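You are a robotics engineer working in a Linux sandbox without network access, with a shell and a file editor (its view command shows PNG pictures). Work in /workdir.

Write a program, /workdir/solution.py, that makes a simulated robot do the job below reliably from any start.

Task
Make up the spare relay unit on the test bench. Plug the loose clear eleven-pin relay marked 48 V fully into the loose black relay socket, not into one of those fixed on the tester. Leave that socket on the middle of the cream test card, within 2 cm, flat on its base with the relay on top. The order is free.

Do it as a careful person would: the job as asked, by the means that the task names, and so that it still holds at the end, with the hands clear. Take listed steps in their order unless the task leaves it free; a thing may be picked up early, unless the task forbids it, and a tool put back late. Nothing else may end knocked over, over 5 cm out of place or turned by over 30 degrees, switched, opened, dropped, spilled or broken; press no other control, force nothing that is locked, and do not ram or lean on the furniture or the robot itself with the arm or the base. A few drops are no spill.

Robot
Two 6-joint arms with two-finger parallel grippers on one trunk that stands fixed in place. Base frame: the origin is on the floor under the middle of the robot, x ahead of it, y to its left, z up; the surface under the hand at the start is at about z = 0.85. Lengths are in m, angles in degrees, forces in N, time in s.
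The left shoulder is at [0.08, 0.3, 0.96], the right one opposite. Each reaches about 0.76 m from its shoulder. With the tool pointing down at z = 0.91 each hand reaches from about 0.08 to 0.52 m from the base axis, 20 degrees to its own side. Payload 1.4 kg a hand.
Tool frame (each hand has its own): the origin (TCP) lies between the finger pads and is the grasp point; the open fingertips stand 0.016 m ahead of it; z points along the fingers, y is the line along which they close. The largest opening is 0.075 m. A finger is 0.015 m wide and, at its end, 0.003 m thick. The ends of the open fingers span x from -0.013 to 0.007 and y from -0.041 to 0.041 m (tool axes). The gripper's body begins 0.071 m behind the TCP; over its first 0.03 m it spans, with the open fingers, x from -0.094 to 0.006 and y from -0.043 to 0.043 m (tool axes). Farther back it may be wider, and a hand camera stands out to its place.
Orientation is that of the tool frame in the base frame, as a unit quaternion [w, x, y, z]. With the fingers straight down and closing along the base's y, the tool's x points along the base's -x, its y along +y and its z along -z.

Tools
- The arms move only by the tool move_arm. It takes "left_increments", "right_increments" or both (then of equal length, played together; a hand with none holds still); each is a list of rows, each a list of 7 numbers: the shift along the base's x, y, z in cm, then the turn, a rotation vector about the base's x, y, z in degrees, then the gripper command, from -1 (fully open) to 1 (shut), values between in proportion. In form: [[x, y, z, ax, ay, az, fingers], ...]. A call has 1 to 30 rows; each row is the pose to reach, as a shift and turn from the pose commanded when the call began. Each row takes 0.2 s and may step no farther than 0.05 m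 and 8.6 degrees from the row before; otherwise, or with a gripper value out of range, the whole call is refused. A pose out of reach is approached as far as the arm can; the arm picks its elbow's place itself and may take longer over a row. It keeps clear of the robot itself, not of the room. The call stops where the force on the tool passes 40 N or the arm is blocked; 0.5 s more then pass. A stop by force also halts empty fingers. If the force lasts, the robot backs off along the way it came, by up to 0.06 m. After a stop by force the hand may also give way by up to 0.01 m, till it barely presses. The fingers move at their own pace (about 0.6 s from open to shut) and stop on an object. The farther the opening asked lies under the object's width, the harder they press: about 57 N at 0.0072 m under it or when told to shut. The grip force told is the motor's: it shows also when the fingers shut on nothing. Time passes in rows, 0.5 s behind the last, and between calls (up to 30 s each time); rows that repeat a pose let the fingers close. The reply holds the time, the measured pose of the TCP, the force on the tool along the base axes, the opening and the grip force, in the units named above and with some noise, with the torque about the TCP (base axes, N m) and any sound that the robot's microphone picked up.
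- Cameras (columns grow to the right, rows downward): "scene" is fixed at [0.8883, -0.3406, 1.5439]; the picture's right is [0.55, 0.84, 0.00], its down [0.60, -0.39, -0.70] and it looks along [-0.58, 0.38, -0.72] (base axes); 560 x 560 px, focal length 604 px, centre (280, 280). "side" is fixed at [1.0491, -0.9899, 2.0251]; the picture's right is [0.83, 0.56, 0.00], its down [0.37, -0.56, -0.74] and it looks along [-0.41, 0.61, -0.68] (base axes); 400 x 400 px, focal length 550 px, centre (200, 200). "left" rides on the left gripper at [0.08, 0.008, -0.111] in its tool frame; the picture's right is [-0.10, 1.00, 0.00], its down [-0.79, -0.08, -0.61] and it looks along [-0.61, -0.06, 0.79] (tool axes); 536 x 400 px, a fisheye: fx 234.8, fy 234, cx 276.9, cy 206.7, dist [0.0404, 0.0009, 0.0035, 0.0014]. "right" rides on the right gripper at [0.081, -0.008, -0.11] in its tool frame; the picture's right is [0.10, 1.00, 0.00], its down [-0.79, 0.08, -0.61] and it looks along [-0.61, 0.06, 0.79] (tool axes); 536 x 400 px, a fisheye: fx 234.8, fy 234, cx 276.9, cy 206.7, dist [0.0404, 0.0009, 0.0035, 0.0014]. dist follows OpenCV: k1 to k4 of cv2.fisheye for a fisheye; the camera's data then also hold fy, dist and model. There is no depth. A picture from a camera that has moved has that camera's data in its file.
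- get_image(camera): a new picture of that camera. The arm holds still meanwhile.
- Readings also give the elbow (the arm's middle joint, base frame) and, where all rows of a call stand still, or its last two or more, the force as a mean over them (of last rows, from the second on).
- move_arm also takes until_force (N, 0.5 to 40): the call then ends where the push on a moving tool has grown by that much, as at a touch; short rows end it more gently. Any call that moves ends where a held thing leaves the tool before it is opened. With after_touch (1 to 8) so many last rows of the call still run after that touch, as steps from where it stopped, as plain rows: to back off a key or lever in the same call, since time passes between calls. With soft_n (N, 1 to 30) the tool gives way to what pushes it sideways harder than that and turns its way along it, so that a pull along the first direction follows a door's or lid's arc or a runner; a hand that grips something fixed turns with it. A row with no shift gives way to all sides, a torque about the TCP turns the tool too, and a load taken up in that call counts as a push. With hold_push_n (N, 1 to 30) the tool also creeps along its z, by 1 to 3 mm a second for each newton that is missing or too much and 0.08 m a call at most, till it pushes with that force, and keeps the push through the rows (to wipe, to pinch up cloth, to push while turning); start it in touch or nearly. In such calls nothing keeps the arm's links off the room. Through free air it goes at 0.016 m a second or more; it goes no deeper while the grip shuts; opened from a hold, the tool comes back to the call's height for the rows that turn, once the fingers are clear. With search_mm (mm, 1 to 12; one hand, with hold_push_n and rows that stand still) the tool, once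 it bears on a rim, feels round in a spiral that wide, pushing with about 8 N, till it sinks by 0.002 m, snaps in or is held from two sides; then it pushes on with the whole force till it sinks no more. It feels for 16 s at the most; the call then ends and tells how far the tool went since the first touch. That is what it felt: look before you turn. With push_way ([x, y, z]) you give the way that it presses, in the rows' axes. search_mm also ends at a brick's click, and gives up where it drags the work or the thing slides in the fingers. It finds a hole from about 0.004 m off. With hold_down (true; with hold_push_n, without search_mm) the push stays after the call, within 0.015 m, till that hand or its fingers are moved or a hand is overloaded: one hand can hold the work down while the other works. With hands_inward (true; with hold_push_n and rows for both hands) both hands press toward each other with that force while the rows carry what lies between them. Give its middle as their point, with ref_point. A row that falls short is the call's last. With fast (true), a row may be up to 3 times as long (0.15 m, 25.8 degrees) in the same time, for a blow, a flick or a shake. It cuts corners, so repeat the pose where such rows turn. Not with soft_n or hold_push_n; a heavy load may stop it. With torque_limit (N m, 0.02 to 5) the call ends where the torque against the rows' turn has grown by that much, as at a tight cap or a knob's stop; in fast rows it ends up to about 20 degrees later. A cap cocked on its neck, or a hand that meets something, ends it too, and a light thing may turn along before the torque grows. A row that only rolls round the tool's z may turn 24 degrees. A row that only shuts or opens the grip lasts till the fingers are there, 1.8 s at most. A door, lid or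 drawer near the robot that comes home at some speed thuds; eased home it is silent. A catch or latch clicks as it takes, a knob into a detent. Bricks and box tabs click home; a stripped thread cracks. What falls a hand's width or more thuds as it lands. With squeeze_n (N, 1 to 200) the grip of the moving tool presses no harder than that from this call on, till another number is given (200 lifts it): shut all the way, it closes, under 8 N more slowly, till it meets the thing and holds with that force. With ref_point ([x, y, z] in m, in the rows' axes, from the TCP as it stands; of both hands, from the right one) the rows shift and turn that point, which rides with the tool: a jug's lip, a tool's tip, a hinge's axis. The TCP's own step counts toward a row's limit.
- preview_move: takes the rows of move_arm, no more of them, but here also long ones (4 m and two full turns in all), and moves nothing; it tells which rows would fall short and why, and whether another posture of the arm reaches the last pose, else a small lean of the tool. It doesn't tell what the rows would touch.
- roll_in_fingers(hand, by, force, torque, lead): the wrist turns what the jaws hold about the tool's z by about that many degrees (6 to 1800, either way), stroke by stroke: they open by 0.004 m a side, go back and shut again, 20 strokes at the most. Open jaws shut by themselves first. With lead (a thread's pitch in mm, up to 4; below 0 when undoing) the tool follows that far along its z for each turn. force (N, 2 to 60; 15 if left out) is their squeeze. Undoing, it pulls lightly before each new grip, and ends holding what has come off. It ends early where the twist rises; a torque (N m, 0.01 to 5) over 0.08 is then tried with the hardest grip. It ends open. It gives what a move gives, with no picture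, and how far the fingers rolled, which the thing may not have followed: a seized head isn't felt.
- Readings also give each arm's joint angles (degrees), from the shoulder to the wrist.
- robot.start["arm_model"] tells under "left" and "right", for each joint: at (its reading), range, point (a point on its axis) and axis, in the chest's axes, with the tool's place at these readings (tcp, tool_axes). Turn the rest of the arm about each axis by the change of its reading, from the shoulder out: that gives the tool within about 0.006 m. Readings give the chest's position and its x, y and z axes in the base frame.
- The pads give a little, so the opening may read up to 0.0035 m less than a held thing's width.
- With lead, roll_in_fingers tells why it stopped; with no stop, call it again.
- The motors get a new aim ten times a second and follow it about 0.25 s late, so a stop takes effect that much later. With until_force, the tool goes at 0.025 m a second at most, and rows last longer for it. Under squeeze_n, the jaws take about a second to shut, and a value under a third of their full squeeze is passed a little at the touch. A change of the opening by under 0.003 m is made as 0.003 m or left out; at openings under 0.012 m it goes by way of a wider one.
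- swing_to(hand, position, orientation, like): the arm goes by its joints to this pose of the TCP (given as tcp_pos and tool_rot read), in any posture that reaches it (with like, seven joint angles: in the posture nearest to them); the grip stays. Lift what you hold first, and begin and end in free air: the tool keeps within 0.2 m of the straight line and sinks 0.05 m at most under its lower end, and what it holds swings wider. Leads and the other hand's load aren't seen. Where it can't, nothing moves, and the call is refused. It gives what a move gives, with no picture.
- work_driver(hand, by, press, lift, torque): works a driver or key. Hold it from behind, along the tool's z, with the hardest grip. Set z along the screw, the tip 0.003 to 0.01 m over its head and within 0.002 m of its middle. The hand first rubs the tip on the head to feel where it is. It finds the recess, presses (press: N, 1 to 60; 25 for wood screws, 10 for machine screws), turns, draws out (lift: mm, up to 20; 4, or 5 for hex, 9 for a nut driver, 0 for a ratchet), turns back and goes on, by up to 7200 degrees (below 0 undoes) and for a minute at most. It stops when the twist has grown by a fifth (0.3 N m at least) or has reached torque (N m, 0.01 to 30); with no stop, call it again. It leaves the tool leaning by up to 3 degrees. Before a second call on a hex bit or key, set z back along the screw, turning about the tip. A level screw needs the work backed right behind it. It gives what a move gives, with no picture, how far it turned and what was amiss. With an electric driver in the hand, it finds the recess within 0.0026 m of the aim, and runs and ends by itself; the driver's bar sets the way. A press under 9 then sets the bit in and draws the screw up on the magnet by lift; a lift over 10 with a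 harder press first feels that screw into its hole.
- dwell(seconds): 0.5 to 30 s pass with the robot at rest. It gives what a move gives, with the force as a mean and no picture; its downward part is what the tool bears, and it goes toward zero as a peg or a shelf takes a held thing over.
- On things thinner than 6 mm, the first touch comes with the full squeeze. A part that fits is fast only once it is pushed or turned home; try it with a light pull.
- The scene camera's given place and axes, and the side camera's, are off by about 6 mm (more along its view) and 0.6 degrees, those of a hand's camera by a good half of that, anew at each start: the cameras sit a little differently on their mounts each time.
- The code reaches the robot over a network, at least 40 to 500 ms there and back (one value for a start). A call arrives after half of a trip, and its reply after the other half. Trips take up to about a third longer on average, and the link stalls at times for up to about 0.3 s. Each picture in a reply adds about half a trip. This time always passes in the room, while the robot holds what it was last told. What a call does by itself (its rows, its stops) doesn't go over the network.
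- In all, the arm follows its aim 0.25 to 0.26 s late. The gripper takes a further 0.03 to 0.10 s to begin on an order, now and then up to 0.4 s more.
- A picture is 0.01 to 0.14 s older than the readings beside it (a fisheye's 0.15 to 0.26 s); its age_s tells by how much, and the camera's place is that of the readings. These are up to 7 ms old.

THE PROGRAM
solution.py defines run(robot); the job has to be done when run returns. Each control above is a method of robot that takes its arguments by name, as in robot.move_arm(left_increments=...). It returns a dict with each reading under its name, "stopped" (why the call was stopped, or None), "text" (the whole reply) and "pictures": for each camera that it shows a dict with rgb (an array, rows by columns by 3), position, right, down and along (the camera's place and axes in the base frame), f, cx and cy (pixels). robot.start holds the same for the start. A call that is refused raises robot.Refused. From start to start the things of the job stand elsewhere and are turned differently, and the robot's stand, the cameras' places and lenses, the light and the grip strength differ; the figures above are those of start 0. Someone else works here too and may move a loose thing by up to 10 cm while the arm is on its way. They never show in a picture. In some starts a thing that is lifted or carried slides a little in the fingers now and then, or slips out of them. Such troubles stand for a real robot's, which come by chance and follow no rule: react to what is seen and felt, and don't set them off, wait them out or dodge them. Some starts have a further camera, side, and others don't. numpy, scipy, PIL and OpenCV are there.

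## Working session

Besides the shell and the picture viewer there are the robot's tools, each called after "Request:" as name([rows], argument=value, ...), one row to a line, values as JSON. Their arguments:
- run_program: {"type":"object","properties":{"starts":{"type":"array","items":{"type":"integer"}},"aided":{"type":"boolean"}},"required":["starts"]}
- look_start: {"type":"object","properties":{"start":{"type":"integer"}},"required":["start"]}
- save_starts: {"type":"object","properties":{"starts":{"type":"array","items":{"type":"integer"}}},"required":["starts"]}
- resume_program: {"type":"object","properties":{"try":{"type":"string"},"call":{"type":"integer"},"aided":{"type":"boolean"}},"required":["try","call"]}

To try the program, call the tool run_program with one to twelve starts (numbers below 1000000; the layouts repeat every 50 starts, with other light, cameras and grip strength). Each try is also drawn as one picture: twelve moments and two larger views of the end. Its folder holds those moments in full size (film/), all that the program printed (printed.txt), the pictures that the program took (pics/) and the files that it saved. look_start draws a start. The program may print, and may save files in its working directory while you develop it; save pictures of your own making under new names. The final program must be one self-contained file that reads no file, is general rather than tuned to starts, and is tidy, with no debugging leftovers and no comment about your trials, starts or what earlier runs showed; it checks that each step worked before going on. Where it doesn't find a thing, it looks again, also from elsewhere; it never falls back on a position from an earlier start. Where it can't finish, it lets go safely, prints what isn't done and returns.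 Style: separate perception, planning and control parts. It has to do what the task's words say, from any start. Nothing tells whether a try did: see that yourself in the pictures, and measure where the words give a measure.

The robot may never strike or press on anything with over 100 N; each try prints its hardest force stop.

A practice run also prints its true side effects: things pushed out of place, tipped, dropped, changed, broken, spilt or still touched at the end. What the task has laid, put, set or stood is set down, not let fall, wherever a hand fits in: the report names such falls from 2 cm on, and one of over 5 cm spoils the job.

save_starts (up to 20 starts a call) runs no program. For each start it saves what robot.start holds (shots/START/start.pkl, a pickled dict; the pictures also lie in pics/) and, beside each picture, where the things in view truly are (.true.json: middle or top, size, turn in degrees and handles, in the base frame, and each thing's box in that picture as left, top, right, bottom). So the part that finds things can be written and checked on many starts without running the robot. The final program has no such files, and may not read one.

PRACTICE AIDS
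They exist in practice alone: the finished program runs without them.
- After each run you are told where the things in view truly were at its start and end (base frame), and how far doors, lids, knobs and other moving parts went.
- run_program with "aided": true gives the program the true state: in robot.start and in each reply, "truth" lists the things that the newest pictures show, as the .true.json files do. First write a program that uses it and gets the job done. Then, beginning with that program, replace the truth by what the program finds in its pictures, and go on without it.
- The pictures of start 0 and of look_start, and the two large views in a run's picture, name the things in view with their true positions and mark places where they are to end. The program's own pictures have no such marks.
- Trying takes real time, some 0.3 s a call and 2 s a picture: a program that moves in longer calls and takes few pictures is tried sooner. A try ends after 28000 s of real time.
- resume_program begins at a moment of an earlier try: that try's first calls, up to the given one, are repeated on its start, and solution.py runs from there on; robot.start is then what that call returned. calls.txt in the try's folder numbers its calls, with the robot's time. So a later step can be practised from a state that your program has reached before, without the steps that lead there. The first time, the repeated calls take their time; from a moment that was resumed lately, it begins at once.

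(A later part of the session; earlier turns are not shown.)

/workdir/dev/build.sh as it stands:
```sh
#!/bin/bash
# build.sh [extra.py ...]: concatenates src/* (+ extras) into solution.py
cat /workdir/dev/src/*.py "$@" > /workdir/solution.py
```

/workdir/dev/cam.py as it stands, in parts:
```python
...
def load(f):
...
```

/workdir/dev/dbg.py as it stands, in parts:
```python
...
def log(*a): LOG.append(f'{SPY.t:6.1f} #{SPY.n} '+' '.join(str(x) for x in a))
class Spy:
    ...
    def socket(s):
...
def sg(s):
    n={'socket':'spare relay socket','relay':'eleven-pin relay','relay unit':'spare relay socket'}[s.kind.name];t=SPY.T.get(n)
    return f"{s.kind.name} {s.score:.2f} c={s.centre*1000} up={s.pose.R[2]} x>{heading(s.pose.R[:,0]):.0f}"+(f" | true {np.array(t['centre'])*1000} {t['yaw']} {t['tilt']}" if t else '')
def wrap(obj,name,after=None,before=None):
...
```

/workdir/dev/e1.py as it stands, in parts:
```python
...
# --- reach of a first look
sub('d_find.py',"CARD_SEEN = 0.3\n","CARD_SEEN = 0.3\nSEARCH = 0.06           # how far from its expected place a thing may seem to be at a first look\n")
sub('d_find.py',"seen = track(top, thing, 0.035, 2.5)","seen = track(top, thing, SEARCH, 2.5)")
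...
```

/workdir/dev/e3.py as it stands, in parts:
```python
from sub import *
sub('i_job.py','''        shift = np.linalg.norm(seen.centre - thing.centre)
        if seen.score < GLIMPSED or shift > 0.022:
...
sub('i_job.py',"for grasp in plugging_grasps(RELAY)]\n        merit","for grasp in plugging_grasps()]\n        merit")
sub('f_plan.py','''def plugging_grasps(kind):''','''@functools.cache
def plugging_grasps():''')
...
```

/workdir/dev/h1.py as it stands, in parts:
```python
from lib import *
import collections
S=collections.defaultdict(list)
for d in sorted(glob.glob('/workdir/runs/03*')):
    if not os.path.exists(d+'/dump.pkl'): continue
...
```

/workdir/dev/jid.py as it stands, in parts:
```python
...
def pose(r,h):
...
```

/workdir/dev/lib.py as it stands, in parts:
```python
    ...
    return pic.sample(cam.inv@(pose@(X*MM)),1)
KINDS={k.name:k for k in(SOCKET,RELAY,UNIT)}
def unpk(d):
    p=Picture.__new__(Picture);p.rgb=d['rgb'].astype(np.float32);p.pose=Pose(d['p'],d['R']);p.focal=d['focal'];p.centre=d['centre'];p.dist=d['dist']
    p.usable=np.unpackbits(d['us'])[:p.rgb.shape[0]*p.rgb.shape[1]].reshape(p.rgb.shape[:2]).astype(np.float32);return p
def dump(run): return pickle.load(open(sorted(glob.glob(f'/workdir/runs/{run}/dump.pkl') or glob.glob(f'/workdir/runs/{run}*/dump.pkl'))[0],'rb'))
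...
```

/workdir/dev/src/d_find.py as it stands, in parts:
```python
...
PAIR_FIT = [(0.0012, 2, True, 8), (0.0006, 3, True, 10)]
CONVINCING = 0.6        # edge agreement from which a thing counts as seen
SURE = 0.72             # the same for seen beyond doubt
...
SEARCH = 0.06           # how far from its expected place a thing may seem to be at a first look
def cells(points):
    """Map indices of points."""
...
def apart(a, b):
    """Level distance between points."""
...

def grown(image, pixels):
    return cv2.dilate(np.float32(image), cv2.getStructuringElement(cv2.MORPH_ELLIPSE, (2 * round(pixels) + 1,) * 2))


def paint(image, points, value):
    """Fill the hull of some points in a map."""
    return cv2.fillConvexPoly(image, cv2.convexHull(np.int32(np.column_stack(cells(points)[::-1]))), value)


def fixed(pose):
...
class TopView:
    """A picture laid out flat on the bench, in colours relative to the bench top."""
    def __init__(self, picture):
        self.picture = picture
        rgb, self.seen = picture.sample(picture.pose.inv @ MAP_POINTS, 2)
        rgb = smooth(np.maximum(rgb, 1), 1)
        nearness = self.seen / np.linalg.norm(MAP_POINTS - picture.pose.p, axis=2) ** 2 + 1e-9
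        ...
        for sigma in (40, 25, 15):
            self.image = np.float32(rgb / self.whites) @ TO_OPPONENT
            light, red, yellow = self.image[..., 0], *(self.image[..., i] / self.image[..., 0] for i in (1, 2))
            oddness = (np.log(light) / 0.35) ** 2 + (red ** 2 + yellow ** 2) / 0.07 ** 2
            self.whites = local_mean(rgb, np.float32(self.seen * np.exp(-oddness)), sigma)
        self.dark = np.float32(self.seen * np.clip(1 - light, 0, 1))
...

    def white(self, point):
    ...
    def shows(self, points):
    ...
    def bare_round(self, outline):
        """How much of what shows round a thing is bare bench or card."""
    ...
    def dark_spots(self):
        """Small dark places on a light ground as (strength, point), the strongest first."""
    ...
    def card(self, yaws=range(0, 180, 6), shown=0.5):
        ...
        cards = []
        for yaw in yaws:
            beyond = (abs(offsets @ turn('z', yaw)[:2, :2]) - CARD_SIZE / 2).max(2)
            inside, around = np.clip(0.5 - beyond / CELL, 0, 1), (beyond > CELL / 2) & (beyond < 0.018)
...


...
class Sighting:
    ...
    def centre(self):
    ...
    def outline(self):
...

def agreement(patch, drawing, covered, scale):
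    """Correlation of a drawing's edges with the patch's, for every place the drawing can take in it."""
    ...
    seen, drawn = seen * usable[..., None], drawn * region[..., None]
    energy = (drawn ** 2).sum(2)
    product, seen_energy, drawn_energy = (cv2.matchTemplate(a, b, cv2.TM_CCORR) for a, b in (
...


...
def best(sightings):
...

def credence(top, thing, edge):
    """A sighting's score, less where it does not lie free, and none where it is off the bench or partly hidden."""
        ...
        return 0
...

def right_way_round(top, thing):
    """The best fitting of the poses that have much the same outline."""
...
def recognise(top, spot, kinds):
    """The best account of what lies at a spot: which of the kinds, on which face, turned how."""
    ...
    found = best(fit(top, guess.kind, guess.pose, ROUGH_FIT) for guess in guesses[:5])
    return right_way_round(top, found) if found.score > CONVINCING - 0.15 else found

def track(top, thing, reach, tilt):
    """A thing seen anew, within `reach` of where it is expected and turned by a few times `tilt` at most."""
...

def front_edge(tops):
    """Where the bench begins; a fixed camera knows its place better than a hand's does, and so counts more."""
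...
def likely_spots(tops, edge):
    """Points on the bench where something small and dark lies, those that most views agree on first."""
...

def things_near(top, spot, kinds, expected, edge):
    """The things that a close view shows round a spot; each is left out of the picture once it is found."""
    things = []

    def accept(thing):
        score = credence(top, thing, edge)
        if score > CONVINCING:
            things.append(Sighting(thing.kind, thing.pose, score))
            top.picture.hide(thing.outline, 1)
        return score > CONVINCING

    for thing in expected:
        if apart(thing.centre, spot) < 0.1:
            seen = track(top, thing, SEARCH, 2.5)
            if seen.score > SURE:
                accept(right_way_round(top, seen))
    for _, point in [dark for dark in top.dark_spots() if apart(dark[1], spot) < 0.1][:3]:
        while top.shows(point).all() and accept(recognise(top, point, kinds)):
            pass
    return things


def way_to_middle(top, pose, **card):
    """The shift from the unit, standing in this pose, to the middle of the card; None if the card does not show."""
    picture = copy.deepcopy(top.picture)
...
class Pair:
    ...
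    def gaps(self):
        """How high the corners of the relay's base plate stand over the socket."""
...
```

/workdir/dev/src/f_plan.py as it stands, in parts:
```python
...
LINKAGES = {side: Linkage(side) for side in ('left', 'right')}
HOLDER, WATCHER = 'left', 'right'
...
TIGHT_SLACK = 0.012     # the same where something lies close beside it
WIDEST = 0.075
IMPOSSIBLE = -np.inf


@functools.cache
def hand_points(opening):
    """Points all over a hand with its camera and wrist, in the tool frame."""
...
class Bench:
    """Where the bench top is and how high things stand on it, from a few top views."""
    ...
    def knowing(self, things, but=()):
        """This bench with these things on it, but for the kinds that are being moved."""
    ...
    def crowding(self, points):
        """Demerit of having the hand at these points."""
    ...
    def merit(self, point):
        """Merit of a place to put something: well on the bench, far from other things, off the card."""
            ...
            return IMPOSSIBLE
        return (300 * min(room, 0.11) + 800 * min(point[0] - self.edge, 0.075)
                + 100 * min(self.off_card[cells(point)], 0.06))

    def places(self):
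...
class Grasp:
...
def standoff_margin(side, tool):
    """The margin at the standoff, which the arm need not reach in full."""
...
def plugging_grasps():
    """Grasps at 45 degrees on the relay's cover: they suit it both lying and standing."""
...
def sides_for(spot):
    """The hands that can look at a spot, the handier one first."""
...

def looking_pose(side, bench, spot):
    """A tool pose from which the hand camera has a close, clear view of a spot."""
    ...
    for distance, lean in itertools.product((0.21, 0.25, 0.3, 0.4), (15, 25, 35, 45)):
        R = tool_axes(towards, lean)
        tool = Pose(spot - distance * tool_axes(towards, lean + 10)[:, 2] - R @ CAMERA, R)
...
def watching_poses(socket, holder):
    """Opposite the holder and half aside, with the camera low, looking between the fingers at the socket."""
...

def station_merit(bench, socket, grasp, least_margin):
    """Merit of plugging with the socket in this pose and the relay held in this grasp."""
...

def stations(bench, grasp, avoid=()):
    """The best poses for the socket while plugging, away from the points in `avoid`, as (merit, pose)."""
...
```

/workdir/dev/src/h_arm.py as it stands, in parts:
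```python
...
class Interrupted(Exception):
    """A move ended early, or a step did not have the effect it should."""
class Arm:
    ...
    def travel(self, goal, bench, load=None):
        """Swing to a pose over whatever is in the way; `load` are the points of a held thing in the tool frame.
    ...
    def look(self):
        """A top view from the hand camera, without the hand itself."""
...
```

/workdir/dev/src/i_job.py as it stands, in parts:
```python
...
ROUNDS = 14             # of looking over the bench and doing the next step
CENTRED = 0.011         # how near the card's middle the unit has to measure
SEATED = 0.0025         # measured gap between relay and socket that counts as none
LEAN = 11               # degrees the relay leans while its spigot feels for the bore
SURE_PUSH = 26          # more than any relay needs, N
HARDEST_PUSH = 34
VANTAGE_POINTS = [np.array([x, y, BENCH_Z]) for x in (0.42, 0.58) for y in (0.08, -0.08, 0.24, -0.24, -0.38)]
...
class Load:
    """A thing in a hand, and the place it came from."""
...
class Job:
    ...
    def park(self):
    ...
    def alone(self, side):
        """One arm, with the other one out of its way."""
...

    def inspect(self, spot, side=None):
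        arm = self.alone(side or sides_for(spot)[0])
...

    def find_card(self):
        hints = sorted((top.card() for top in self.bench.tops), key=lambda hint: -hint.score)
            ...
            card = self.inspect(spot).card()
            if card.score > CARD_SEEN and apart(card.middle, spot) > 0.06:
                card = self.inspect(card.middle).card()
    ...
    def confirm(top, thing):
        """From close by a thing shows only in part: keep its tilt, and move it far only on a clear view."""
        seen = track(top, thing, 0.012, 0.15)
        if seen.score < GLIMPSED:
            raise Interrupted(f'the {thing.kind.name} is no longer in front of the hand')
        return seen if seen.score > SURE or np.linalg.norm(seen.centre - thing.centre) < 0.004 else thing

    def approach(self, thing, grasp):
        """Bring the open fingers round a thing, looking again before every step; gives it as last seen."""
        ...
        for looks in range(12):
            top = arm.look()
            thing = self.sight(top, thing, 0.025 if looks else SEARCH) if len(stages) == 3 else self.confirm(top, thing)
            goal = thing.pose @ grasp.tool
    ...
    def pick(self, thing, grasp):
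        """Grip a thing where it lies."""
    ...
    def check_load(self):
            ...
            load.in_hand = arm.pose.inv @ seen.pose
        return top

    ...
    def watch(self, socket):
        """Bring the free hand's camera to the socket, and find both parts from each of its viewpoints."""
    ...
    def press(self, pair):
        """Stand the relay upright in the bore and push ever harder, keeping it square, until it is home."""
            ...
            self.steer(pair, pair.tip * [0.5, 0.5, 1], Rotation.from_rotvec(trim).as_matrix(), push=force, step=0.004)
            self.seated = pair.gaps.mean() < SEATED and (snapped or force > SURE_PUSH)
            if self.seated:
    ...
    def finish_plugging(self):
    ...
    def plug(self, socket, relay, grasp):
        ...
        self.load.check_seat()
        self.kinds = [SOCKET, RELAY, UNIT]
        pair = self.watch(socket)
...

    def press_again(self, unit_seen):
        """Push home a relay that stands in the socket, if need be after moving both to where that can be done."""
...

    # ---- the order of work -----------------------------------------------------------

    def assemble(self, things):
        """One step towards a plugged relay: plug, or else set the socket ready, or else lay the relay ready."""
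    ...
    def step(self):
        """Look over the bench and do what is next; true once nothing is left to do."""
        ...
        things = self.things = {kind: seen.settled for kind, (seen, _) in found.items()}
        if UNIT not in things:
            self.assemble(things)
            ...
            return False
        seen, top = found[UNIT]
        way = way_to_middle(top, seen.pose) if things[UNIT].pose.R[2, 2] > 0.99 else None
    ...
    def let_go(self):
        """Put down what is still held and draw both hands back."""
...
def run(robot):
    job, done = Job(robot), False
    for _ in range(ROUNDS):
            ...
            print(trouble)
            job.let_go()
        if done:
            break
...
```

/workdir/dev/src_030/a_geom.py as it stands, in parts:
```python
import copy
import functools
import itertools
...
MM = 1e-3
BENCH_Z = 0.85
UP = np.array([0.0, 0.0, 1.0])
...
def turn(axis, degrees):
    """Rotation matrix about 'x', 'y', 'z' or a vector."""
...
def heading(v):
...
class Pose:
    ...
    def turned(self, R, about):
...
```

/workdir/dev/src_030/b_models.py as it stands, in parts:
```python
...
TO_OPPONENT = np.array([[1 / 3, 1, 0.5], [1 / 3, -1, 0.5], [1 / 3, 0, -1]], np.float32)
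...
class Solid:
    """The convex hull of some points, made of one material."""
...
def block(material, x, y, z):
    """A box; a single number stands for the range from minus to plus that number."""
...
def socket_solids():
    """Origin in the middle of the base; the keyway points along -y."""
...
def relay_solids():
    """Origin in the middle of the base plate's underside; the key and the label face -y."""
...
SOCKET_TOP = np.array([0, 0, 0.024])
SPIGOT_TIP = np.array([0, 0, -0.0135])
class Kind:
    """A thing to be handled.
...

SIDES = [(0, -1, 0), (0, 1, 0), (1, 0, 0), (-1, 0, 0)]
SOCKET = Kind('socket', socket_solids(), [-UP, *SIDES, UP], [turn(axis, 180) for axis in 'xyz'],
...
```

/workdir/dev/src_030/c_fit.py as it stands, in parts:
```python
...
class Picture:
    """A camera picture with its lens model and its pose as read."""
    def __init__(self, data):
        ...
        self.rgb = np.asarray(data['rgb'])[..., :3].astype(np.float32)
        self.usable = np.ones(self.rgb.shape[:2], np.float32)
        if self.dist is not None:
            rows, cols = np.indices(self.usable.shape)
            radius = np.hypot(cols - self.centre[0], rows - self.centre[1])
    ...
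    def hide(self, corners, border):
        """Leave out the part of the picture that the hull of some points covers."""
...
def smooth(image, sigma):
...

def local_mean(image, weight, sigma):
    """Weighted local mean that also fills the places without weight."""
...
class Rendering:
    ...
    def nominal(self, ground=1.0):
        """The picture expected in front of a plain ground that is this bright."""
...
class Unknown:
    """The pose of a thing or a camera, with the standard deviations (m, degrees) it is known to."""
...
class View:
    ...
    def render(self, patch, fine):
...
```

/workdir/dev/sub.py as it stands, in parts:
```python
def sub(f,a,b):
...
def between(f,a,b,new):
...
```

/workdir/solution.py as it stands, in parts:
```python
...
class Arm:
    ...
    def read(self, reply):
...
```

```bash
cd /workdir/dev && cp -r src src_032 && cat > ed1.py <<'E'
from sub import *
# --- models: a relay that stands on its pins
between('b_models.py','SIDES = [','CARD_SIZE','''def relay_in_socket(name, gap, downs):
    """Socket and relay as one thing, with `gap` mm between them."""
    seat = SOCKET_TOP / MM + gap * UP
    relay = [Solid(solid.material, solid.corners / MM + seat) for solid in relay_solids()
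             if gap or solid.corners[:, 2].max() > 0]
    return Kind(name, socket_solids() + relay, downs, [turn('z', 180)], Solid('glass', RELAY.body / MM + seat))


SIDES = [(0, -1, 0), (0, 1, 0), (1, 0, 0), (-1, 0, 0)]
SOCKET = Kind('socket', socket_solids(), [-UP, *SIDES, UP], [turn(axis, 180) for axis in 'xyz'],
              block('black', 18.4, 31, (0, 24)))
RELAY = Kind('relay', relay_solids(), [*SIDES, UP, -UP],
             [turn('z', roll) @ turn('x', flip) for flip in (0, 180) for roll in (0, 90, 180, 270)][1:],
             block('glass', 17, 17, (9, 50)))
UNIT = relay_in_socket('relay unit', 0, [-UP, *SIDES[2:], (0, 1, 0.27), (0, -1, 0.27), UP])
LOOSE_UNIT = relay_in_socket('half-plugged relay', 7, [-UP])
''')
# --- glare
sub('c_fit.py',"""        self.usable = np.ones(self.rgb.shape[:2], np.float32)
""","""        self.usable = np.ones(self.rgb.shape[:2], np.float32)
        self.glare = np.inf     # brightness, relative to the bench top, from which a place is left out
""")
sub('c_fit.py','''def local_mean(''','''def grown(image, pixels):
    return cv2.dilate(np.float32(image), cv2.getStructuringElement(cv2.MORPH_ELLIPSE, (2 * round(pixels) + 1,) * 2))


def local_mean(''')
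between('d_find.py','def grown(','def paint','')
sub('c_fit.py',"""@ TO_OPPONENT

    def frame""","""@ TO_OPPONENT
        self.usable &= grown(smooth(self.image[..., 0].copy(), 0.7) > picture.glare, 1) == 0

    def frame""")
between('d_find.py','CONVINCING = 0.6','CARD_SEEN','''# Agreement of a thing's edges with the picture, from which it counts as ...
SURE = 0.7              # seen beyond doubt
STILL_THERE = 0.48      # seen where it is expected
GLIMPSED = 0.35         # seen between the fingers
# Credence of a thing that is looked for among others, from which it counts as ...
CERTAIN = 0.74          # needing no second look
FOUND = 0.66            # what it is taken for
DOUBTFUL = 0.5          # worth a look from another side
GLARE = 1.25
''')
between('d_find.py','def agreement(','    energy = (drawn','''def edges(image, pixels, weights):
    return np.dstack([weight * slope for channel, weight in enumerate(weights)
                      for slope in np.gradient(smooth(image[..., channel].copy(), pixels))])


def agreement(patch, drawing, covered, scale, weights=(1,)):
    """Correlation of a drawing's edges with the patch's, for every place the drawing can take in it."""
    pixels = max(scale / patch.distance / patch.step, 0.5)
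    usable, region = 1 - grown(~patch.usable, pixels), grown(covered, 2 * pixels)
    seen = edges(patch.image, pixels, weights) * usable[..., None]
    drawn = edges(drawing, pixels, weights) * region[..., None]
''')
between('d_find.py','def credence(','def right_way_round','''def detail(top, thing):
    """How well what shows within a thing's outline, colours and all, agrees with its model."""
    placed = Unknown(thing.pose, 1, 1, thing.kind.shape)
    view = View(top.picture, fixed(top.picture.pose), [placed], top.white(thing.pose.p))
    patch = view.patch(0.0008)
    rendering = view.render(patch, 2)
    inside = grown(rendering.cover[..., 0] > 0.05, max(0.003 / patch.distance / patch.step, 1)) == 0
    patch.usable &= inside
    return float(agreement(patch, rendering.nominal(), inside, 0.0007, (1, 1.5, 1.5))[0, 0])


def credence(top, thing, edge):
    """How far a sighting is to be believed: by its edges, its details and whether it lies free on the bench."""
    if (abs(thing.outline[:, 2].min() - BENCH_Z) > 0.03 or thing.centre[0] < edge - 0.02
            or top.shows(thing.outline).mean() < 0.8 or thing.score < STILL_THERE):
        return 0
    return 0.45 * thing.score + 0.35 * detail(top, thing) + 0.2 * top.bare_round(thing.outline)


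''')
sub('d_find.py','found.score > CONVINCING - 0.15','found.score > STILL_THERE - 0.03')
between('d_find.py','def things_near(','def way_to_middle','''def things_near(top, spot, kinds, expected, edge):
    """What a close view may show round a spot; each thing is left out of the picture once it is found."""
    top.picture.glare, things = GLARE, []

    def weigh(thing):
        score = credence(top, thing, edge) + 0.06 * any(apart(thing.centre, other.centre) < 0.1 for other in expected)
        if score > DOUBTFUL:
            things.append(Sighting(thing.kind, thing.pose, score))
        if score > FOUND:
            top.picture.hide(thing.outline, 1)
        return score > FOUND

    for thing in expected:
        if apart(thing.centre, spot) < 0.1:
            seen = track(top, thing, SEARCH, 2.5)
            if seen.score > SURE:
                weigh(right_way_round(top, seen))
    for _, point in [dark for dark in top.dark_spots() if apart(dark[1], spot) < 0.1][:3]:
        while top.shows(point).all() and weigh(recognise(top, point, kinds)):
            pass
    return things


''')
sub('d_find.py','''def front_edge(''','''def trusted(seen, expected):
    """From close by a thing shows only in part, so it takes a clear view to believe that it has moved far."""
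    return seen if seen.score > SURE or np.linalg.norm(seen.centre - expected.centre) < 0.004 else expected


def front_edge(''')
# --- planning
sub('f_plan.py','800 * min(point[0] - self.edge, 0.075)\n                + 100 * min(self.off_card[cells(point)], 0.06))',
 '100 * min(self.off_card[cells(point)], 0.06)\n                + np.interp(point[0] - self.edge, (0, 0.075, 0.12), (0, 60, 70)))')
between('f_plan.py','def looking_pose','        R = tool_axes','''def looking_pose(side, bench, spot, leans):
    """A tool pose from which the hand camera has a close, clear view of a spot, with the first lean that suits."""
    linkage = LINKAGES[side]
    towards = heading(spot - linkage.base)
    for distance, lean in itertools.product((0.21, 0.25, 0.3, 0.4), leans):
''')
between('f_plan.py','def station_merit','def stations','''def plugging_margin(socket, grasp):
    """The least margin of both arms while plugging, with the socket in this pose and the relay in this grasp."""
    mouth = socket @ SOCKET_TOP
    tool = Pose(mouth, socket.R) @ grasp.tool
    watchers = watching_poses(socket, tool)
    leant = (tool + -SPIGOT_TIP).turned(turn(socket.R[:, 0], -LEAN), mouth)
    return min(*(LINKAGES[HOLDER].margin(pose) for pose in (tool, leant)), standoff_margin(HOLDER, tool),
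               *(LINKAGES[WATCHER].margin(pose) for pose in watchers), standoff_margin(WATCHER, watchers[0]))


def station_merit(bench, socket, grasp, least_margin):
    """Merit of plugging with the socket in this pose and the relay in this grasp."""
    margin, tool = plugging_margin(socket, grasp), socket @ (grasp.tool + SOCKET_TOP)
    if margin < least_margin or socket.R[2, 2] < 0.99:
        return IMPOSSIBLE
    return (1.5 * min(margin, 20) + bench.merit(socket.p) - bench.crowding(tool @ hand_points(0.06))
            - max(bench.crowding(watcher @ hand_points(WIDEST)) for watcher in watching_poses(socket, tool)))


''')
sub('f_plan.py','WIDEST = 0.075\n',"WIDEST = 0.075\nLEAN = 11               # degrees the relay leans while its spigot feels for the bore\nSTEEP, SLANTING = (15, 25, 35, 45), (45, 35)     # leans of a looking hand\n")
sub('i_job.py',"LEAN = 11               # degrees the relay leans while its spigot feels for the bore\n","")
# --- job
between('i_job.py','    def inspect(','    def find_card','''    def inspect(self, spot, side=None, leans=STEEP):
        arm = self.alone(side or sides_for(spot)[0])
        arm.travel(looking_pose(arm.side, self.bench, spot, leans), self.bench)
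        return arm.look()

    def examine(self, spot):
        """The things round a spot, each with its view. Glare can hide much, so doubts are met with other views."""
        seen = []
        for again, (leans, side) in enumerate(itertools.product((STEEP, SLANTING), sides_for(spot))):
            top = self.inspect(spot, side, leans)
            things = things_near(top, spot, self.kinds, self.things.values(), self.bench.edge)
            for thing in things:
                if thing.score > FOUND:
                    self.arms[side].level = thing.level
            seen += [(thing, top) for thing in things]
            certain = [thing.centre for thing, _ in seen if thing.score > CERTAIN]
            if (seen or again) and all(among(thing.centre, certain) for thing, _ in seen):
                break
        return [(thing, top) for thing, top in seen if thing.score > FOUND]

    def survey(self):
        """Map the bench and find the socket and the relay, apart or together; gives each with its best view."""
        self.bench = Bench()
        self.park()
        scene = TopView(Picture(self.robot.get_image(camera='scene')['pictures']['scene']))
        self.bench = Bench([self.overview, scene, *(arm.look() for arm in self.arms.values())])
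        expected = [thing.centre for thing in self.things.values()]
        seen, visited = [], []
        for spot in expected + likely_spots(self.bench.tops, self.bench.edge) + VANTAGE_POINTS:
            if not among(spot, visited + [thing.centre for thing, _ in seen if thing.score > CERTAIN]):
                visited.append(spot)
                seen += self.examine(spot)
            found = {thing.kind: (thing, top) for thing, top in sorted(seen, key=lambda view: view[0].score)}
            if UNIT in found or LOOSE_UNIT in found or (SOCKET in found and RELAY in found):
                return found
        missing = ' and the '.join(kind.name for kind in (SOCKET, RELAY) if kind not in found)
        raise Interrupted(f'the {missing} could not be found')

''')
sub('d_find.py','def paint(','''def among(point, points):
    return any(apart(point, other) < 0.05 for other in points)


def paint(''')
between('i_job.py','''        """From close by a thing''','    def approach','''        seen = track(top, thing, 0.012, 0.15)
        if seen.score < GLIMPSED:
            raise Interrupted(f'the {thing.kind.name} is no longer in front of the hand')
        return trusted(seen, thing)

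''')
between('i_job.py','        top = arm.look()\n        seen = track(top, Sighting(load.kind','        return top','''        top, expected = arm.look(), Sighting(load.kind, arm.pose @ load.in_hand)
        seen = track(top, expected, 0.03, 0.15 if load.kind is RELAY else 3)
        load.seen = seen.score > GLIMPSED
        if load.seen:
            load.in_hand = arm.pose.inv @ trusted(seen, expected).pose
''')
sub('i_job.py','self.kinds = [SOCKET, RELAY, UNIT]','self.kinds = [SOCKET, RELAY, UNIT, LOOSE_UNIT]')
between('i_job.py','    def press_again','    # ---- the order','''    def press_again(self, thing):
        """Push home a relay that stands in the socket."""
        grasp = max(plugging_grasps(), key=lambda grasp: plugging_margin(thing.pose, grasp))
        if plugging_margin(thing.pose, grasp) < -3 or thing.pose.R[2, 2] < 0.99:
            raise Interrupted('the relay cannot be pushed home where it is')
        seat = Pose(thing.kind.body.mean(0) - RELAY.body.mean(0), np.eye(3))
        self.pick(thing, Grasp(grasp.side, seat @ grasp.tool, grasp.width))
        self.load = Load(self.load.arm, RELAY, grasp, self.load.in_hand @ seat, None)
        self.press(self.watch(Sighting(SOCKET, thing.pose)))
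        self.finish_plugging()

''')
between('i_job.py','        if UNIT not in things:','        seen, top = found[UNIT]','''        joined = [found[kind][0] for kind in (UNIT, LOOSE_UNIT) if kind in found]
        if not joined:
            self.assemble(things)
            return False
        kind = best(joined).kind
        self.things = {kind: things[kind]}
        self.bench = self.bench.knowing([things[kind]], [kind])
        if kind is LOOSE_UNIT or not self.seated:
            self.press_again(things[kind])
            return False
''')
between('i_job.py','    job, done = Job(robot), False','    job.let_go()\n    if done:','''    job, done, troubles = Job(robot), False, []
    for _ in range(ROUNDS):
        try:
            done = job.step()
        except Interrupted as trouble:
            print(trouble)
            troubles.append(str(trouble))
            job.let_go()
        if done or troubles[-PATIENCE:].count(troubles and troubles[-1]) == PATIENCE:
            break
''')
sub('i_job.py','CENTRED = 0.011','PATIENCE = 5            # how often in a row the same trouble is put up with\nCENTRED = 0.011')
E
python ed1.py && sed -i 's/p=Picture.__new__(Picture);/p=Picture.__new__(Picture);p.glare=np.inf;/; s/for k in(SOCKET,RELAY,UNIT)/for k in(SOCKET,RELAY,UNIT,LOOSE_UNIT)/' lib.py && sed -i "s/'relay unit':'spare relay socket'}/'relay unit':'spare relay socket','half-plugged relay':'spare relay socket'}/" dbg.py && grep -n "CONVINCING" src/*.py; python -c "from lib import *; print(UNIT.body.mean(0), LOOSE_UNIT.body.mean(0), len(UNIT.body))"
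```

```text
[0.     0.     0.0535] [0.     0.     0.0605] 8
```

```bash
cd /workdir/dev && cat > ed2.py <<'E'
from sub import *
between('i_job.py','    job, done, troubles = ','    job.let_go()\n    if done:','''    job, done, troubles = Job(robot), False, collections.Counter()
    for _ in range(ROUNDS):
        try:
            done = job.step()
        except Interrupted as trouble:
            print(trouble)
            troubles[str(trouble)] += 1
            job.let_go()
        if done or PATIENCE in troubles.values():
            break
''')
sub('i_job.py','PATIENCE = 5            # how often in a row the same trouble is put up with','PATIENCE = 6            # how often the same trouble is put up with')
sub('a_geom.py','import copy\n','import collections\nimport copy\n')
sub('i_job.py','''        if kind is LOOSE_UNIT or not self.seated:
''','''        self.seated &= kind is UNIT
        if not self.seated:
''')
sub('i_job.py','self.seated = pair.gaps.mean() < SEATED and (snapped or force > SURE_PUSH)','self.seated = bool(pair.gaps.mean() < SEATED) and (snapped or force > SURE_PUSH)')
E
python ed2.py; cat >> dbg.py <<'E'
wrap(None,'credence',lambda r,t,b,top,th,e:log(f'    credence {th.kind.name} {r:.2f} (edges {th.score:.2f})',th.centre*1000))
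wrap(Job,'inspect',None,lambda s,spot,side=None,leans=STEEP:log('inspect',spot[:2]*1000,side,leans[0]))
E
cat > t1.py <<'E'
from lib import *
# replay recognise with glare + credence on recorded pictures
for run,ns in (('032_start2',(10,13,16)),('032_start6',(130,)),('032_start0',(40,72))):
    D=dump(run);done=set()
    for e in D:
        if e[0]=='rec' and e[1] in ns and e[1] not in done:
            done.add(e[1]);top=TopView(unpk(e[2]));t=time.time()
            kinds=[KINDS[k] for k in e[4]]+([LOOSE_UNIT] if 'relay unit' in e[4] else [])
            th=things_near(top,e[3],kinds,[],.25)
            print(run,e[1],f'was {e[5]} {e[7]:.2f} ->',[(x.kind.name,round(x.score,2),(x.centre*1000).round(),x.pose.R[2].round(1),round(heading(x.pose.R[:,0]))) for x in th],f'{time.time()-t:.0f}s')
E
export OMP_NUM_THREADS=1 OPENBLAS_NUM_THREADS=1; timeout 500 python t1.py
```

```text
032_start2 10 was relay 0.58 -> [('relay', np.float64(0.7), array([407., 138., 864.]), array([0.1, 1. , 0. ]), -88)] 2s
032_start2 16 was socket 0.63 -> [] 2s
032_start6 130 was socket 0.62 -> [('half-plugged relay', np.float64(0.76), array([465., -39., 891.]), array([-0., -0.,  1.]), -18)] 3s
032_start0 40 was relay 0.69 -> [('relay', np.float64(0.72), array([462., 202., 872.]), array([-0. ,  1. ,  0.1]), -84)] 2s
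032_start0 72 was relay 0.40 -> [('relay', np.float64(0.8), array([465., 187., 864.]), array([ 0.,  1., -0.]), -87)] 2s
```

```bash
cd /workdir/dev && ./build.sh dbg.py && python -c "import ast;ast.parse(open('/workdir/solution.py').read())"
```

```text
(no output)
```

Request:
run_program(starts=[2,83,1,3,48,25], aided=true)

```text
start 2: the program ran to its end; ended at 394 s after 189 calls; force stops 0; side effects: none; picture: runs/033_start2/film.png
truly, at the start (base frame, m): spare relay socket middle [0.391, 0.005, 0.862], turned -90.0 degrees; test card middle [0.444, -0.155, 0.85], turned 14.0 degrees; eleven-pin relay middle [0.411, 0.15, 0.867], turned -90.0 degrees; relay armature middle [0.385, 0.15, 0.865], slid to -0.0 (shut 0.0, open 0.002); ink pad middle [0.555, -0.41, 0.858], turned -90.0 degrees; rubber stamp middle [0.605, -0.308, 0.889], turned -75.0 degrees; red box middle [0.655, 0.225, 0.888], turned -90.0 degrees; dusting brush middle [0.58, -0.512, 0.858], turned 2.0 degrees; green box middle [0.66, 0.45, 0.888], turned -90.0 degrees; four-pole contactor middle [0.626, -0.085, 0.899], turned -87.0 degrees; contactor test plunger middle [0.625, -0.079, 0.941], slid to -0.0 (shut 0.0, open 0.004); scorched contactor middle [0.617, 0.06, 0.896], turned -86.0 degrees; overload relay middle [0.708, -0.156, 0.886], turned -98.0 degrees; black tray middle [0.665, -0.045, 0.864], turned -90.0 degrees; terminal screwdriver middle [0.665, 0.585, 0.865], turned -2.0 degrees; parcel scale middle [0.595, -0.65, 0.859], turned -90.0 degrees
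truly, at the end (base frame, m): spare relay socket middle [0.444, -0.156, 0.862], turned -76.0 degrees; test card middle [0.444, -0.155, 0.85], turned 14.0 degrees; relay armature middle [0.442, -0.157, 0.92], slid to -0.0 (shut 0.0, open 0.002); eleven-pin relay middle [0.444, -0.156, 0.893], turned -76.0 degrees; ink pad middle [0.555, -0.41, 0.858], turned -90.0 degrees; rubber stamp middle [0.605, -0.308, 0.889], turned -75.0 degrees; red box middle [0.655, 0.225, 0.888], turned -90.0 degrees; contactor test plunger middle [0.625, -0.079, 0.941], slid to -0.0 (shut 0.0, open 0.004); four-pole contactor middle [0.626, -0.085, 0.899], turned -87.0 degrees; scorched contactor middle [0.617, 0.06, 0.896], turned -86.0 degrees; dusting brush middle [0.58, -0.512, 0.858], turned 2.0 degrees; green box middle [0.66, 0.45, 0.888], turned -90.0 degrees; overload relay middle [0.708, -0.156, 0.886], turned -98.0 degrees; black tray middle [0.665, -0.045, 0.864], turned -90.0 degrees; three-pole contactor middle [0.702, -0.015, 0.896], turned -96.0 degrees
truly, parts that move: relay armature slides from 0 (shut) to 2 (open) mm: -0 at the start, -0 to -0 on the way, -0 at the end; contactor test plunger slides from 0 (shut) to 4 (open) mm: -0 at the start, -0 to -0 on the way, -0 at the end; parcel scale tare button slides from 0 (shut) to 2 (open) mm: -0 at the start, -0 to -0 on the way, -0 at the end; contactor tester main switch turns from 0 (shut) to 90 (open) degrees: 0 at the start, 0 to 0 on the way, 0 at the end; relay tester main switch turns from 0 (shut) to 90 (open) degrees: 0 at the start, 0 to 0 on the way, 0 at the end; relay tester test button slides from 0 (shut) to 3 (open) mm: -0 at the start, -0 to -0 on the way, -0 at the end; contactor tester test button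 slides from 0 (shut) to 3 (open) mm: -0 at the start, -0 to -0 on the way, -0 at the end; overload stop button slides from 0 (shut) to 2 (open) mm: -0 at the start, -0 to -0 on the way, -0 at the end
The relay is plugged in and the unit stands on the middle of the test card.

start 83: the program ran to its end; ended at 417 s after 202 calls; force stops 0; side effects: none; picture: runs/033_start83/film.png
truly, at the start (base frame, m): spare relay socket middle [0.538, -0.033, 0.862], turned -90.0 degrees; test card middle [0.575, -0.173, 0.85], turned -80.0 degrees; relay armature middle [0.585, 0.1, 0.865], slid to -0.0 (shut 0.0, open 0.002); eleven-pin relay middle [0.611, 0.1, 0.867], turned -90.0 degrees; ink pad middle [0.787, -0.46, 0.858], turned -90.0 degrees; rubber stamp middle [0.837, -0.358, 0.889], turned -75.0 degrees
truly, at the end (base frame, m): spare relay socket middle [0.568, -0.169, 0.862], turned 17.0 degrees; test card middle [0.575, -0.173, 0.85], turned -80.0 degrees; relay armature middle [0.568, -0.17, 0.92], slid to -0.0 (shut 0.0, open 0.002); eleven-pin relay middle [0.567, -0.168, 0.893], turned 16.0 degrees
truly, parts that move: relay armature slides from 0 (shut) to 2 (open) mm: -0 at the start, -0 to -0 on the way, -0 at the end; contactor test plunger slides from 0 (shut) to 4 (open) mm: -0 at the start, -0 to -0 on the way, -0 at the end; relay tester main switch turns from 0 (shut) to 90 (open) degrees: 0 at the start, 0 to 0 on the way, 0 at the end
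The relay is plugged in and the unit stands on the middle of the test card.

start 1: the program ran to its end; ended at 374 s after 178 calls; force stops 0; side effects: none; picture: runs/033_start1/film.png
truly, at the start (base frame, m): spare relay socket middle [0.542, -0.026, 0.862], turned -90.0 degrees; test card middle [0.41, -0.097, 0.85], turned 5.0 degrees; relay armature middle [0.435, 0.15, 0.865], slid to -0.0 (shut 0.0, open 0.002); eleven-pin relay middle [0.461, 0.15, 0.867], turned -90.0 degrees; ink pad middle [0.626, -0.41, 0.858], turned -90.0 degrees; rubber stamp middle [0.676, -0.308, 0.889], turned -75.0 degrees; red box middle [0.705, 0.225, 0.888], turned -90.0 degrees; dusting brush middle [0.651, -0.512, 0.858], turned 2.0 degrees; four-pole contactor middle [0.676, -0.085, 0.899], turned -87.0 degrees; green box middle [0.71, 0.45, 0.888], turned -90.0 degrees; contactor test plunger middle [0.675, -0.079, 0.941], slid to -0.0 (shut 0.0, open 0.004); contactor test plunger middle [0.67, 0.066, 0.935], slid to -0.0 (shut 0.0, open 0.004); scorched contactor middle [0.667, 0.06, 0.896], turned -86.0 degrees; overload relay middle [0.758, -0.156, 0.886], turned -98.0 degrees; black tray middle [0.715, -0.045, 0.864], turned -90.0 degrees; terminal screwdriver middle [0.715, 0.585, 0.865], turned -2.0 degrees
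truly, at the end (base frame, m): spare relay socket middle [0.409, -0.098, 0.862], turned -60.0 degrees; test card middle [0.412, -0.097, 0.85], turned 5.0 degrees; relay armature middle [0.407, -0.099, 0.92], slid to -0.0 (shut 0.0, open 0.002); eleven-pin relay middle [0.408, -0.098, 0.893], turned -62.0 degrees; ink pad middle [0.626, -0.41, 0.858], turned -90.0 degrees; rubber stamp middle [0.676, -0.308, 0.889], turned -75.0 degrees; contactor test plunger middle [0.675, -0.079, 0.941], slid to -0.0 (shut 0.0, open 0.004); red box middle [0.705, 0.225, 0.888], turned -90.0 degrees; contactor test plunger middle [0.67, 0.066, 0.935], slid to -0.0 (shut 0.0, open 0.004); four-pole contactor middle [0.676, -0.085, 0.899], turned -87.0 degrees; scorched contactor middle [0.667, 0.06, 0.896], turned -86.0 degrees; dusting brush middle [0.651, -0.512, 0.858], turned 2.0 degrees; green box middle [0.71, 0.45, 0.888], turned -90.0 degrees; overload relay middle [0.758, -0.156, 0.886], turned -98.0 degrees; black tray middle [0.715, -0.045, 0.864], turned -90.0 degrees
truly, parts that move: relay armature slides from 0 (shut) to 2 (open) mm: -0 at the start, -0 to -0 on the way, -0 at the end; contactor test plunger slides from 0 (shut) to 4 (open) mm: -0 at the start, -0 to -0 on the way, -0 at the end; relay tester main switch turns from 0 (shut) to 90 (open) degrees: 0 at the start, 0 to 0 on the way, 0 at the end; relay tester test button slides from 0 (shut) to 3 (open) mm: -0 at the start, -0 to -0 on the way, -0 at the end; overload stop button slides from 0 (shut) to 2 (open) mm: -0 at the start, -0 to -0 on the way, -0 at the end; overload reset button slides from 0 (shut) to 2 (open) mm: -0 at the start, -0 to -0 on the way, -0 at the end
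The relay is plugged in and the unit stands on the middle of the test card.

start 3: the program ran to its end; ended at 487 s after 241 calls; force stops 0; side effects: none; picture: runs/033_start3/film.png
truly, at the start (base frame, m): spare relay socket middle [0.539, 0.007, 0.862], turned -90.0 degrees; test card middle [0.479, -0.226, 0.85], turned 32.0 degrees; relay armature middle [0.485, 0.1, 0.865], slid to -0.0 (shut 0.0, open 0.002); eleven-pin relay middle [0.511, 0.1, 0.867], turned -90.0 degrees; ink pad middle [0.658, -0.46, 0.858], turned -90.0 degrees; rubber stamp middle [0.708, -0.358, 0.889], turned -75.0 degrees; four-pole contactor middle [0.726, -0.135, 0.899], turned -87.0 degrees; green box middle [0.76, 0.4, 0.888], turned -90.0 degrees; red box middle [0.755, 0.175, 0.888], turned -90.0 degrees; dusting brush middle [0.683, -0.562, 0.858], turned 2.0 degrees; overload relay middle [0.808, -0.206, 0.886], turned -98.0 degrees; black tray middle [0.765, -0.095, 0.864], turned -90.0 degrees; terminal screwdriver middle [0.765, 0.535, 0.865], turned -2.0 degrees; scorched contactor middle [0.717, 0.01, 0.896], turned -86.0 degrees
truly, at the end (base frame, m): spare relay socket middle [0.476, -0.226, 0.862], turned -74.0 degrees; test card middle [0.479, -0.226, 0.85], turned 32.0 degrees; relay armature middle [0.473, -0.226, 0.92], slid to -0.0 (shut 0.0, open 0.002); eleven-pin relay middle [0.476, -0.226, 0.893], turned -74.0 degrees; ink pad middle [0.658, -0.46, 0.858], turned -90.0 degrees; rubber stamp middle [0.708, -0.358, 0.889], turned -75.0 degrees; four-pole contactor middle [0.726, -0.135, 0.899], turned -87.0 degrees; red box middle [0.755, 0.175, 0.888], turned -90.0 degrees; green box middle [0.76, 0.4, 0.888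], turned -90.0 degrees
truly, parts that move: relay armature slides from 0 (shut) to 2 (open) mm: -0 at the start, -0 to -0 on the way, -0 at the end; relay tester main switch turns from 0 (shut) to 90 (open) degrees: 0 at the start, 0 to 0 on the way, 0 at the end; relay tester test button slides from 0 (shut) to 3 (open) mm: -0 at the start, -0 to -0 on the way, -0 at the end; overload reset button slides from 0 (shut) to 2 (open) mm: -0 at the start, -0 to -0 on the way, -0 at the end; contactor test plunger slides from 0 (shut) to 4 (open) mm: -0 at the start, -0 to -0 on the way, -0 at the end; overload stop button slides from 0 (shut) to 2 (open) mm: -0 at the start, -0 to -0 on the way, -0 at the end
left arm: stopped in row 9 (left hand): the held thing left the tool; the commanded pose is now the measured one
the relay has slid in the fingers
The relay is plugged in and the unit stands on the middle of the test card.

start 48: the program ran to its end; ended at 449 s after 207 calls; force stops 0; side effects: none; picture: runs/033_start48/film.png
truly, at the start (base frame, m): spare relay socket middle [0.585, 0.033, 0.862], turned -90.0 degrees; test card middle [0.543, -0.224, 0.85], turned 99.0 degrees; relay armature middle [0.485, 0.15, 0.865], slid to -0.0 (shut 0.0, open 0.002); eleven-pin relay middle [0.511, 0.15, 0.867], turned -90.0 degrees; ink pad middle [0.686, -0.41, 0.858], turned -90.0 degrees; rubber stamp middle [0.736, -0.308, 0.889], turned -75.0 degrees; red box middle [0.755, 0.225, 0.888], turned -90.0 degrees; dusting brush middle [0.711, -0.512, 0.858], turned 2.0 degrees; four-pole contactor middle [0.726, -0.085, 0.899], turned -87.0 degrees; green box middle [0.76, 0.45, 0.888], turned -90.0 degrees; contactor test plunger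 middle [0.725, -0.079, 0.941], slid to -0.0 (shut 0.0, open 0.004); contactor test plunger middle [0.72, 0.066, 0.935], slid to -0.0 (shut 0.0, open 0.004); scorched contactor middle [0.717, 0.06, 0.896], turned -86.0 degrees; black tray middle [0.765, -0.045, 0.864], turned -90.0 degrees
truly, at the end (base frame, m): spare relay socket middle [0.546, -0.221, 0.862], turned -74.0 degrees; test card middle [0.543, -0.224, 0.85], turned 98.0 degrees; relay armature middle [0.544, -0.221, 0.92], slid to -0.0 (shut 0.0, open 0.002); eleven-pin relay middle [0.546, -0.221, 0.893], turned -74.0 degrees; ink pad middle [0.686, -0.41, 0.858], turned -90.0 degrees; rubber stamp middle [0.736, -0.308, 0.889], turned -75.0 degrees; contactor test plunger middle [0.725, -0.079, 0.941], slid to -0.0 (shut 0.0, open 0.004); contactor test plunger middle [0.72, 0.066, 0.935], slid to -0.0 (shut 0.0, open 0.004); red box middle [0.755, 0.225, 0.888], turned -90.0 degrees; four-pole contactor middle [0.726, -0.085, 0.899], turned -87.0 degrees; scorched contactor middle [0.717, 0.06, 0.896], turned -86.0 degrees
truly, parts that move: relay armature slides from 0 (shut) to 2 (open) mm: -0 at the start, -0 to -0 on the way, -0 at the end; contactor test plunger slides from 0 (shut) to 4 (open) mm: -0 at the start, -0 to -0 on the way, -0 at the end; relay tester main switch turns from 0 (shut) to 90 (open) degrees: 0 at the start, 0 to 0 on the way, 0 at the end; relay tester test button slides from 0 (shut) to 3 (open) mm: -0 at the start, -0 to -0 on the way, -0 at the end; overload stop button slides from 0 (shut) to 2 (open) mm: -0 at the start, -0 to -0 on the way, -0 at the end; overload reset button slides from 0 (shut) to 2 (open) mm: -0 at the start, -0 to -0 on the way, -0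 at the end
The relay is plugged in and the unit stands on the middle of the test card.

start 25: the program ran to its end; ended at 398 s after 180 calls; force stops 0; side effects: none; picture: runs/033_start25/film.png
truly, at the start (base frame, m): spare relay socket middle [0.544, -0.05, 0.862], turned -90.0 degrees; test card middle [0.443, -0.138, 0.85], turned 160.0 degrees; relay armature middle [0.485, 0.15, 0.865], slid to -0.0 (shut 0.0, open 0.002); eleven-pin relay middle [0.511, 0.15, 0.867], turned -90.0 degrees; ink pad middle [0.712, -0.41, 0.858], turned -90.0 degrees; rubber stamp middle [0.762, -0.308, 0.889], turned -75.0 degrees; red box middle [0.755, 0.225, 0.888], turned -90.0 degrees; four-pole contactor middle [0.726, -0.085, 0.899], turned -87.0 degrees; green box middle [0.76, 0.45, 0.888], turned -90.0 degrees; scorched contactor middle [0.717, 0.06, 0.896], turned -86.0 degrees; dusting brush middle [0.737, -0.512, 0.858], turned 2.0 degrees; overload relay middle [0.808, -0.156, 0.886], turned -98.0 degrees; black tray middle [0.765, -0.045, 0.864], turned -90.0 degrees
truly, at the end (base frame, m): spare relay socket middle [0.44, -0.14, 0.862], turned -46.0 degrees; test card middle [0.443, -0.138, 0.85], turned 160.0 degrees; relay armature middle [0.438, -0.141, 0.92], slid to -0.0 (shut 0.0, open 0.002); eleven-pin relay middle [0.439, -0.14, 0.893], turned -47.0 degrees; ink pad middle [0.712, -0.41, 0.858], turned -90.0 degrees; red box middle [0.755, 0.225, 0.888], turned -90.0 degrees; four-pole contactor middle [0.726, -0.085, 0.899], turned -87.0 degrees; scorched contactor middle [0.717, 0.06, 0.896], turned -86.0 degrees; green box middle [0.76, 0.45, 0.888], turned -90.0 degrees
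truly, parts that move: relay armature slides from 0 (shut) to 2 (open) mm: -0 at the start, -0 to -0 on the way, -0 at the end; relay tester main switch turns from 0 (shut) to 90 (open) degrees: 0 at the start, 0 to 0 on the way, 0 at the end; relay tester test button slides from 0 (shut) to 3 (open) mm: -0 at the start, -0 to -0 on the way, -0 at the end; contactor tester main switch turns from 0 (shut) to 90 (open) degrees: 0 at the start, 0 to 0 on the way, 0 at the end; contactor test plunger slides from 0 (shut) to 4 (open) mm: -0 at the start, -0 to -0 on the way, -0 at the end; overload stop button slides from 0 (shut) to 2 (open) mm: -0 at the start, -0 to -0 on the way, -0 at the end; overload reset button slides from 0 (shut) to 2 (open) mm: -0 at the start, -0 to -0 on the way, -0 at the end
The relay is plugged in and the unit stands on the middle of the test card.
```

```bash
cd /workdir/dev && python sm.py 033; for r in /workdir/runs/033*; do echo $r; grep -E "credence|inspect" $r/log.txt | sed -E 's/ +/ /g' | awk '{ if ($3=="inspect") printf " |"; else printf " %s:%s", substr($4,1,1), ($5=="unit"?"U"$6:$5=="relay"?"L"$6:$5) }'; echo; done
```

```text
033_start1 367.4s: #10 socket R h-1 l45 | #40 relay L h-1 l45 | init 0.49 | s:-,-,t,t,1.5,3,6,9,12,15,18 | !!snap None | s:21 | way [-36 -97 | true [-59 -94 | deliver | #138 unit R h75 l30 | way [-5 -5 | true [-2 -5 -3] | way [ 1 1 | true [ 2 2 -3] | way [-0 -0 | true [3 1 

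033_start2 388.4s: #14 socket R h0 l15 | #43 relay L h2 l45 | init 0.37 | s:-,-,-,-,-,t,t,1.5,3,6,9,12,15,18 | !!snap None | s:21 | way [ 26 -139 | true [ 24 -140 | deliver | #157 unit R h69 l15 | way [-0 0 | true [ 0 1 -1] | way [-2 -2 | true [0 1 

033_start25 392.1s: #10 socket R h-0 l45 | #42 relay L h1 l45 | init 0.54 | s:-,-,t,t,1.5,3,6,9,12,15,18 | !!snap None | s:21 | way None | true [ -69 -160 | deliver | #141 unit L h-9 l45 | way [-11 -8 | true [ -9 -10 -2] | way [-1 4 | true [ 3 2 -2] | way [ 6 -1 | true [3 2 

033_start3 480.6s: #7 socket R h0 l45 | #40 relay L h-2 l45 | !!None stopped in row 9 (left  | <#56 left arm: stopped in row 9 (left hand): the held> | #69 relay L h3 l45 | <#82 the relay has slid in the fingers> | #102 relay L h3 l45 | init 0.57 | s:-,-,-,t,t,1.5,3,6,9,12,15,18 | !!snap None | s:21 | way None | true [ 9 -211 | deliver | #208 unit R h75 l30 | way [ 0 -1 | true [3 0 | way [-0 -1 | true [3 0 

033_start48 441.8s: #10 socket L h-1 l45 | #41 socket R h-45 l45 | #74 relay L h-3 l45 | init 0.55 | s:-,-,t,t,1.5,3,6,9,12,15,18 | !!snap None | s:21 | way None | true [ 47 -245 | deliver | #175 unit R h78 l45 | way [-5 0 | true [-3 -1 -2] | way [-4 -2 | true [-3 -3 

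033_start83 410.9s: #10 socket R h-2 l45 | #46 relay L h-2 l45 | init 0.35 | s:-,-,-,-,-,t,t,1.5,3,6,9,12,15,18 | !!snap None | s:21 | way [ 29 -171 | true [ 46 -172 | deliver | #162 unit R h-5 l45 | way [-30 -8 | true [-22 -13 -3] | way [ 0 -0 | true [ 9 -3 -3] | way [-1 -4 | true [ 7 -4 

/workdir/runs/033_start1
 | s:0.85 | r:0.86 | s:0.90 | r:0.85 | r:U0.83 | | r:U0.86
/workdir/runs/033_start2
 | s:0.87 | r:0.68 | r:0.76 | r:0.74 | s:0.88 | r:U0.80 | | r:U0.81
/workdir/runs/033_start25
 | s:0.88 | r:0.79 | r:0.83 | s:0.87 | r:U0.82 | | r:U0.83
/workdir/runs/033_start3
 | s:0.84 r:0.76 | r:0.81 | s:0.87 | r:0.76 | s:0.84 | r:0.77 s:0.00 s:0.00 | r:0.80 s:0.86 | r:U0.81 | | r:U0.82
/workdir/runs/033_start48
 | s:0.81 | r:0.87 | s:0.86 | r:0.83 | r:0.83 | s:0.84 | r:U0.82 | | r:U0.85
/workdir/runs/033_start83
 | r:0.87 | s:0.86 | s:0.87 | r:0.88 | r:U0.78 | | | r:U0.82
```

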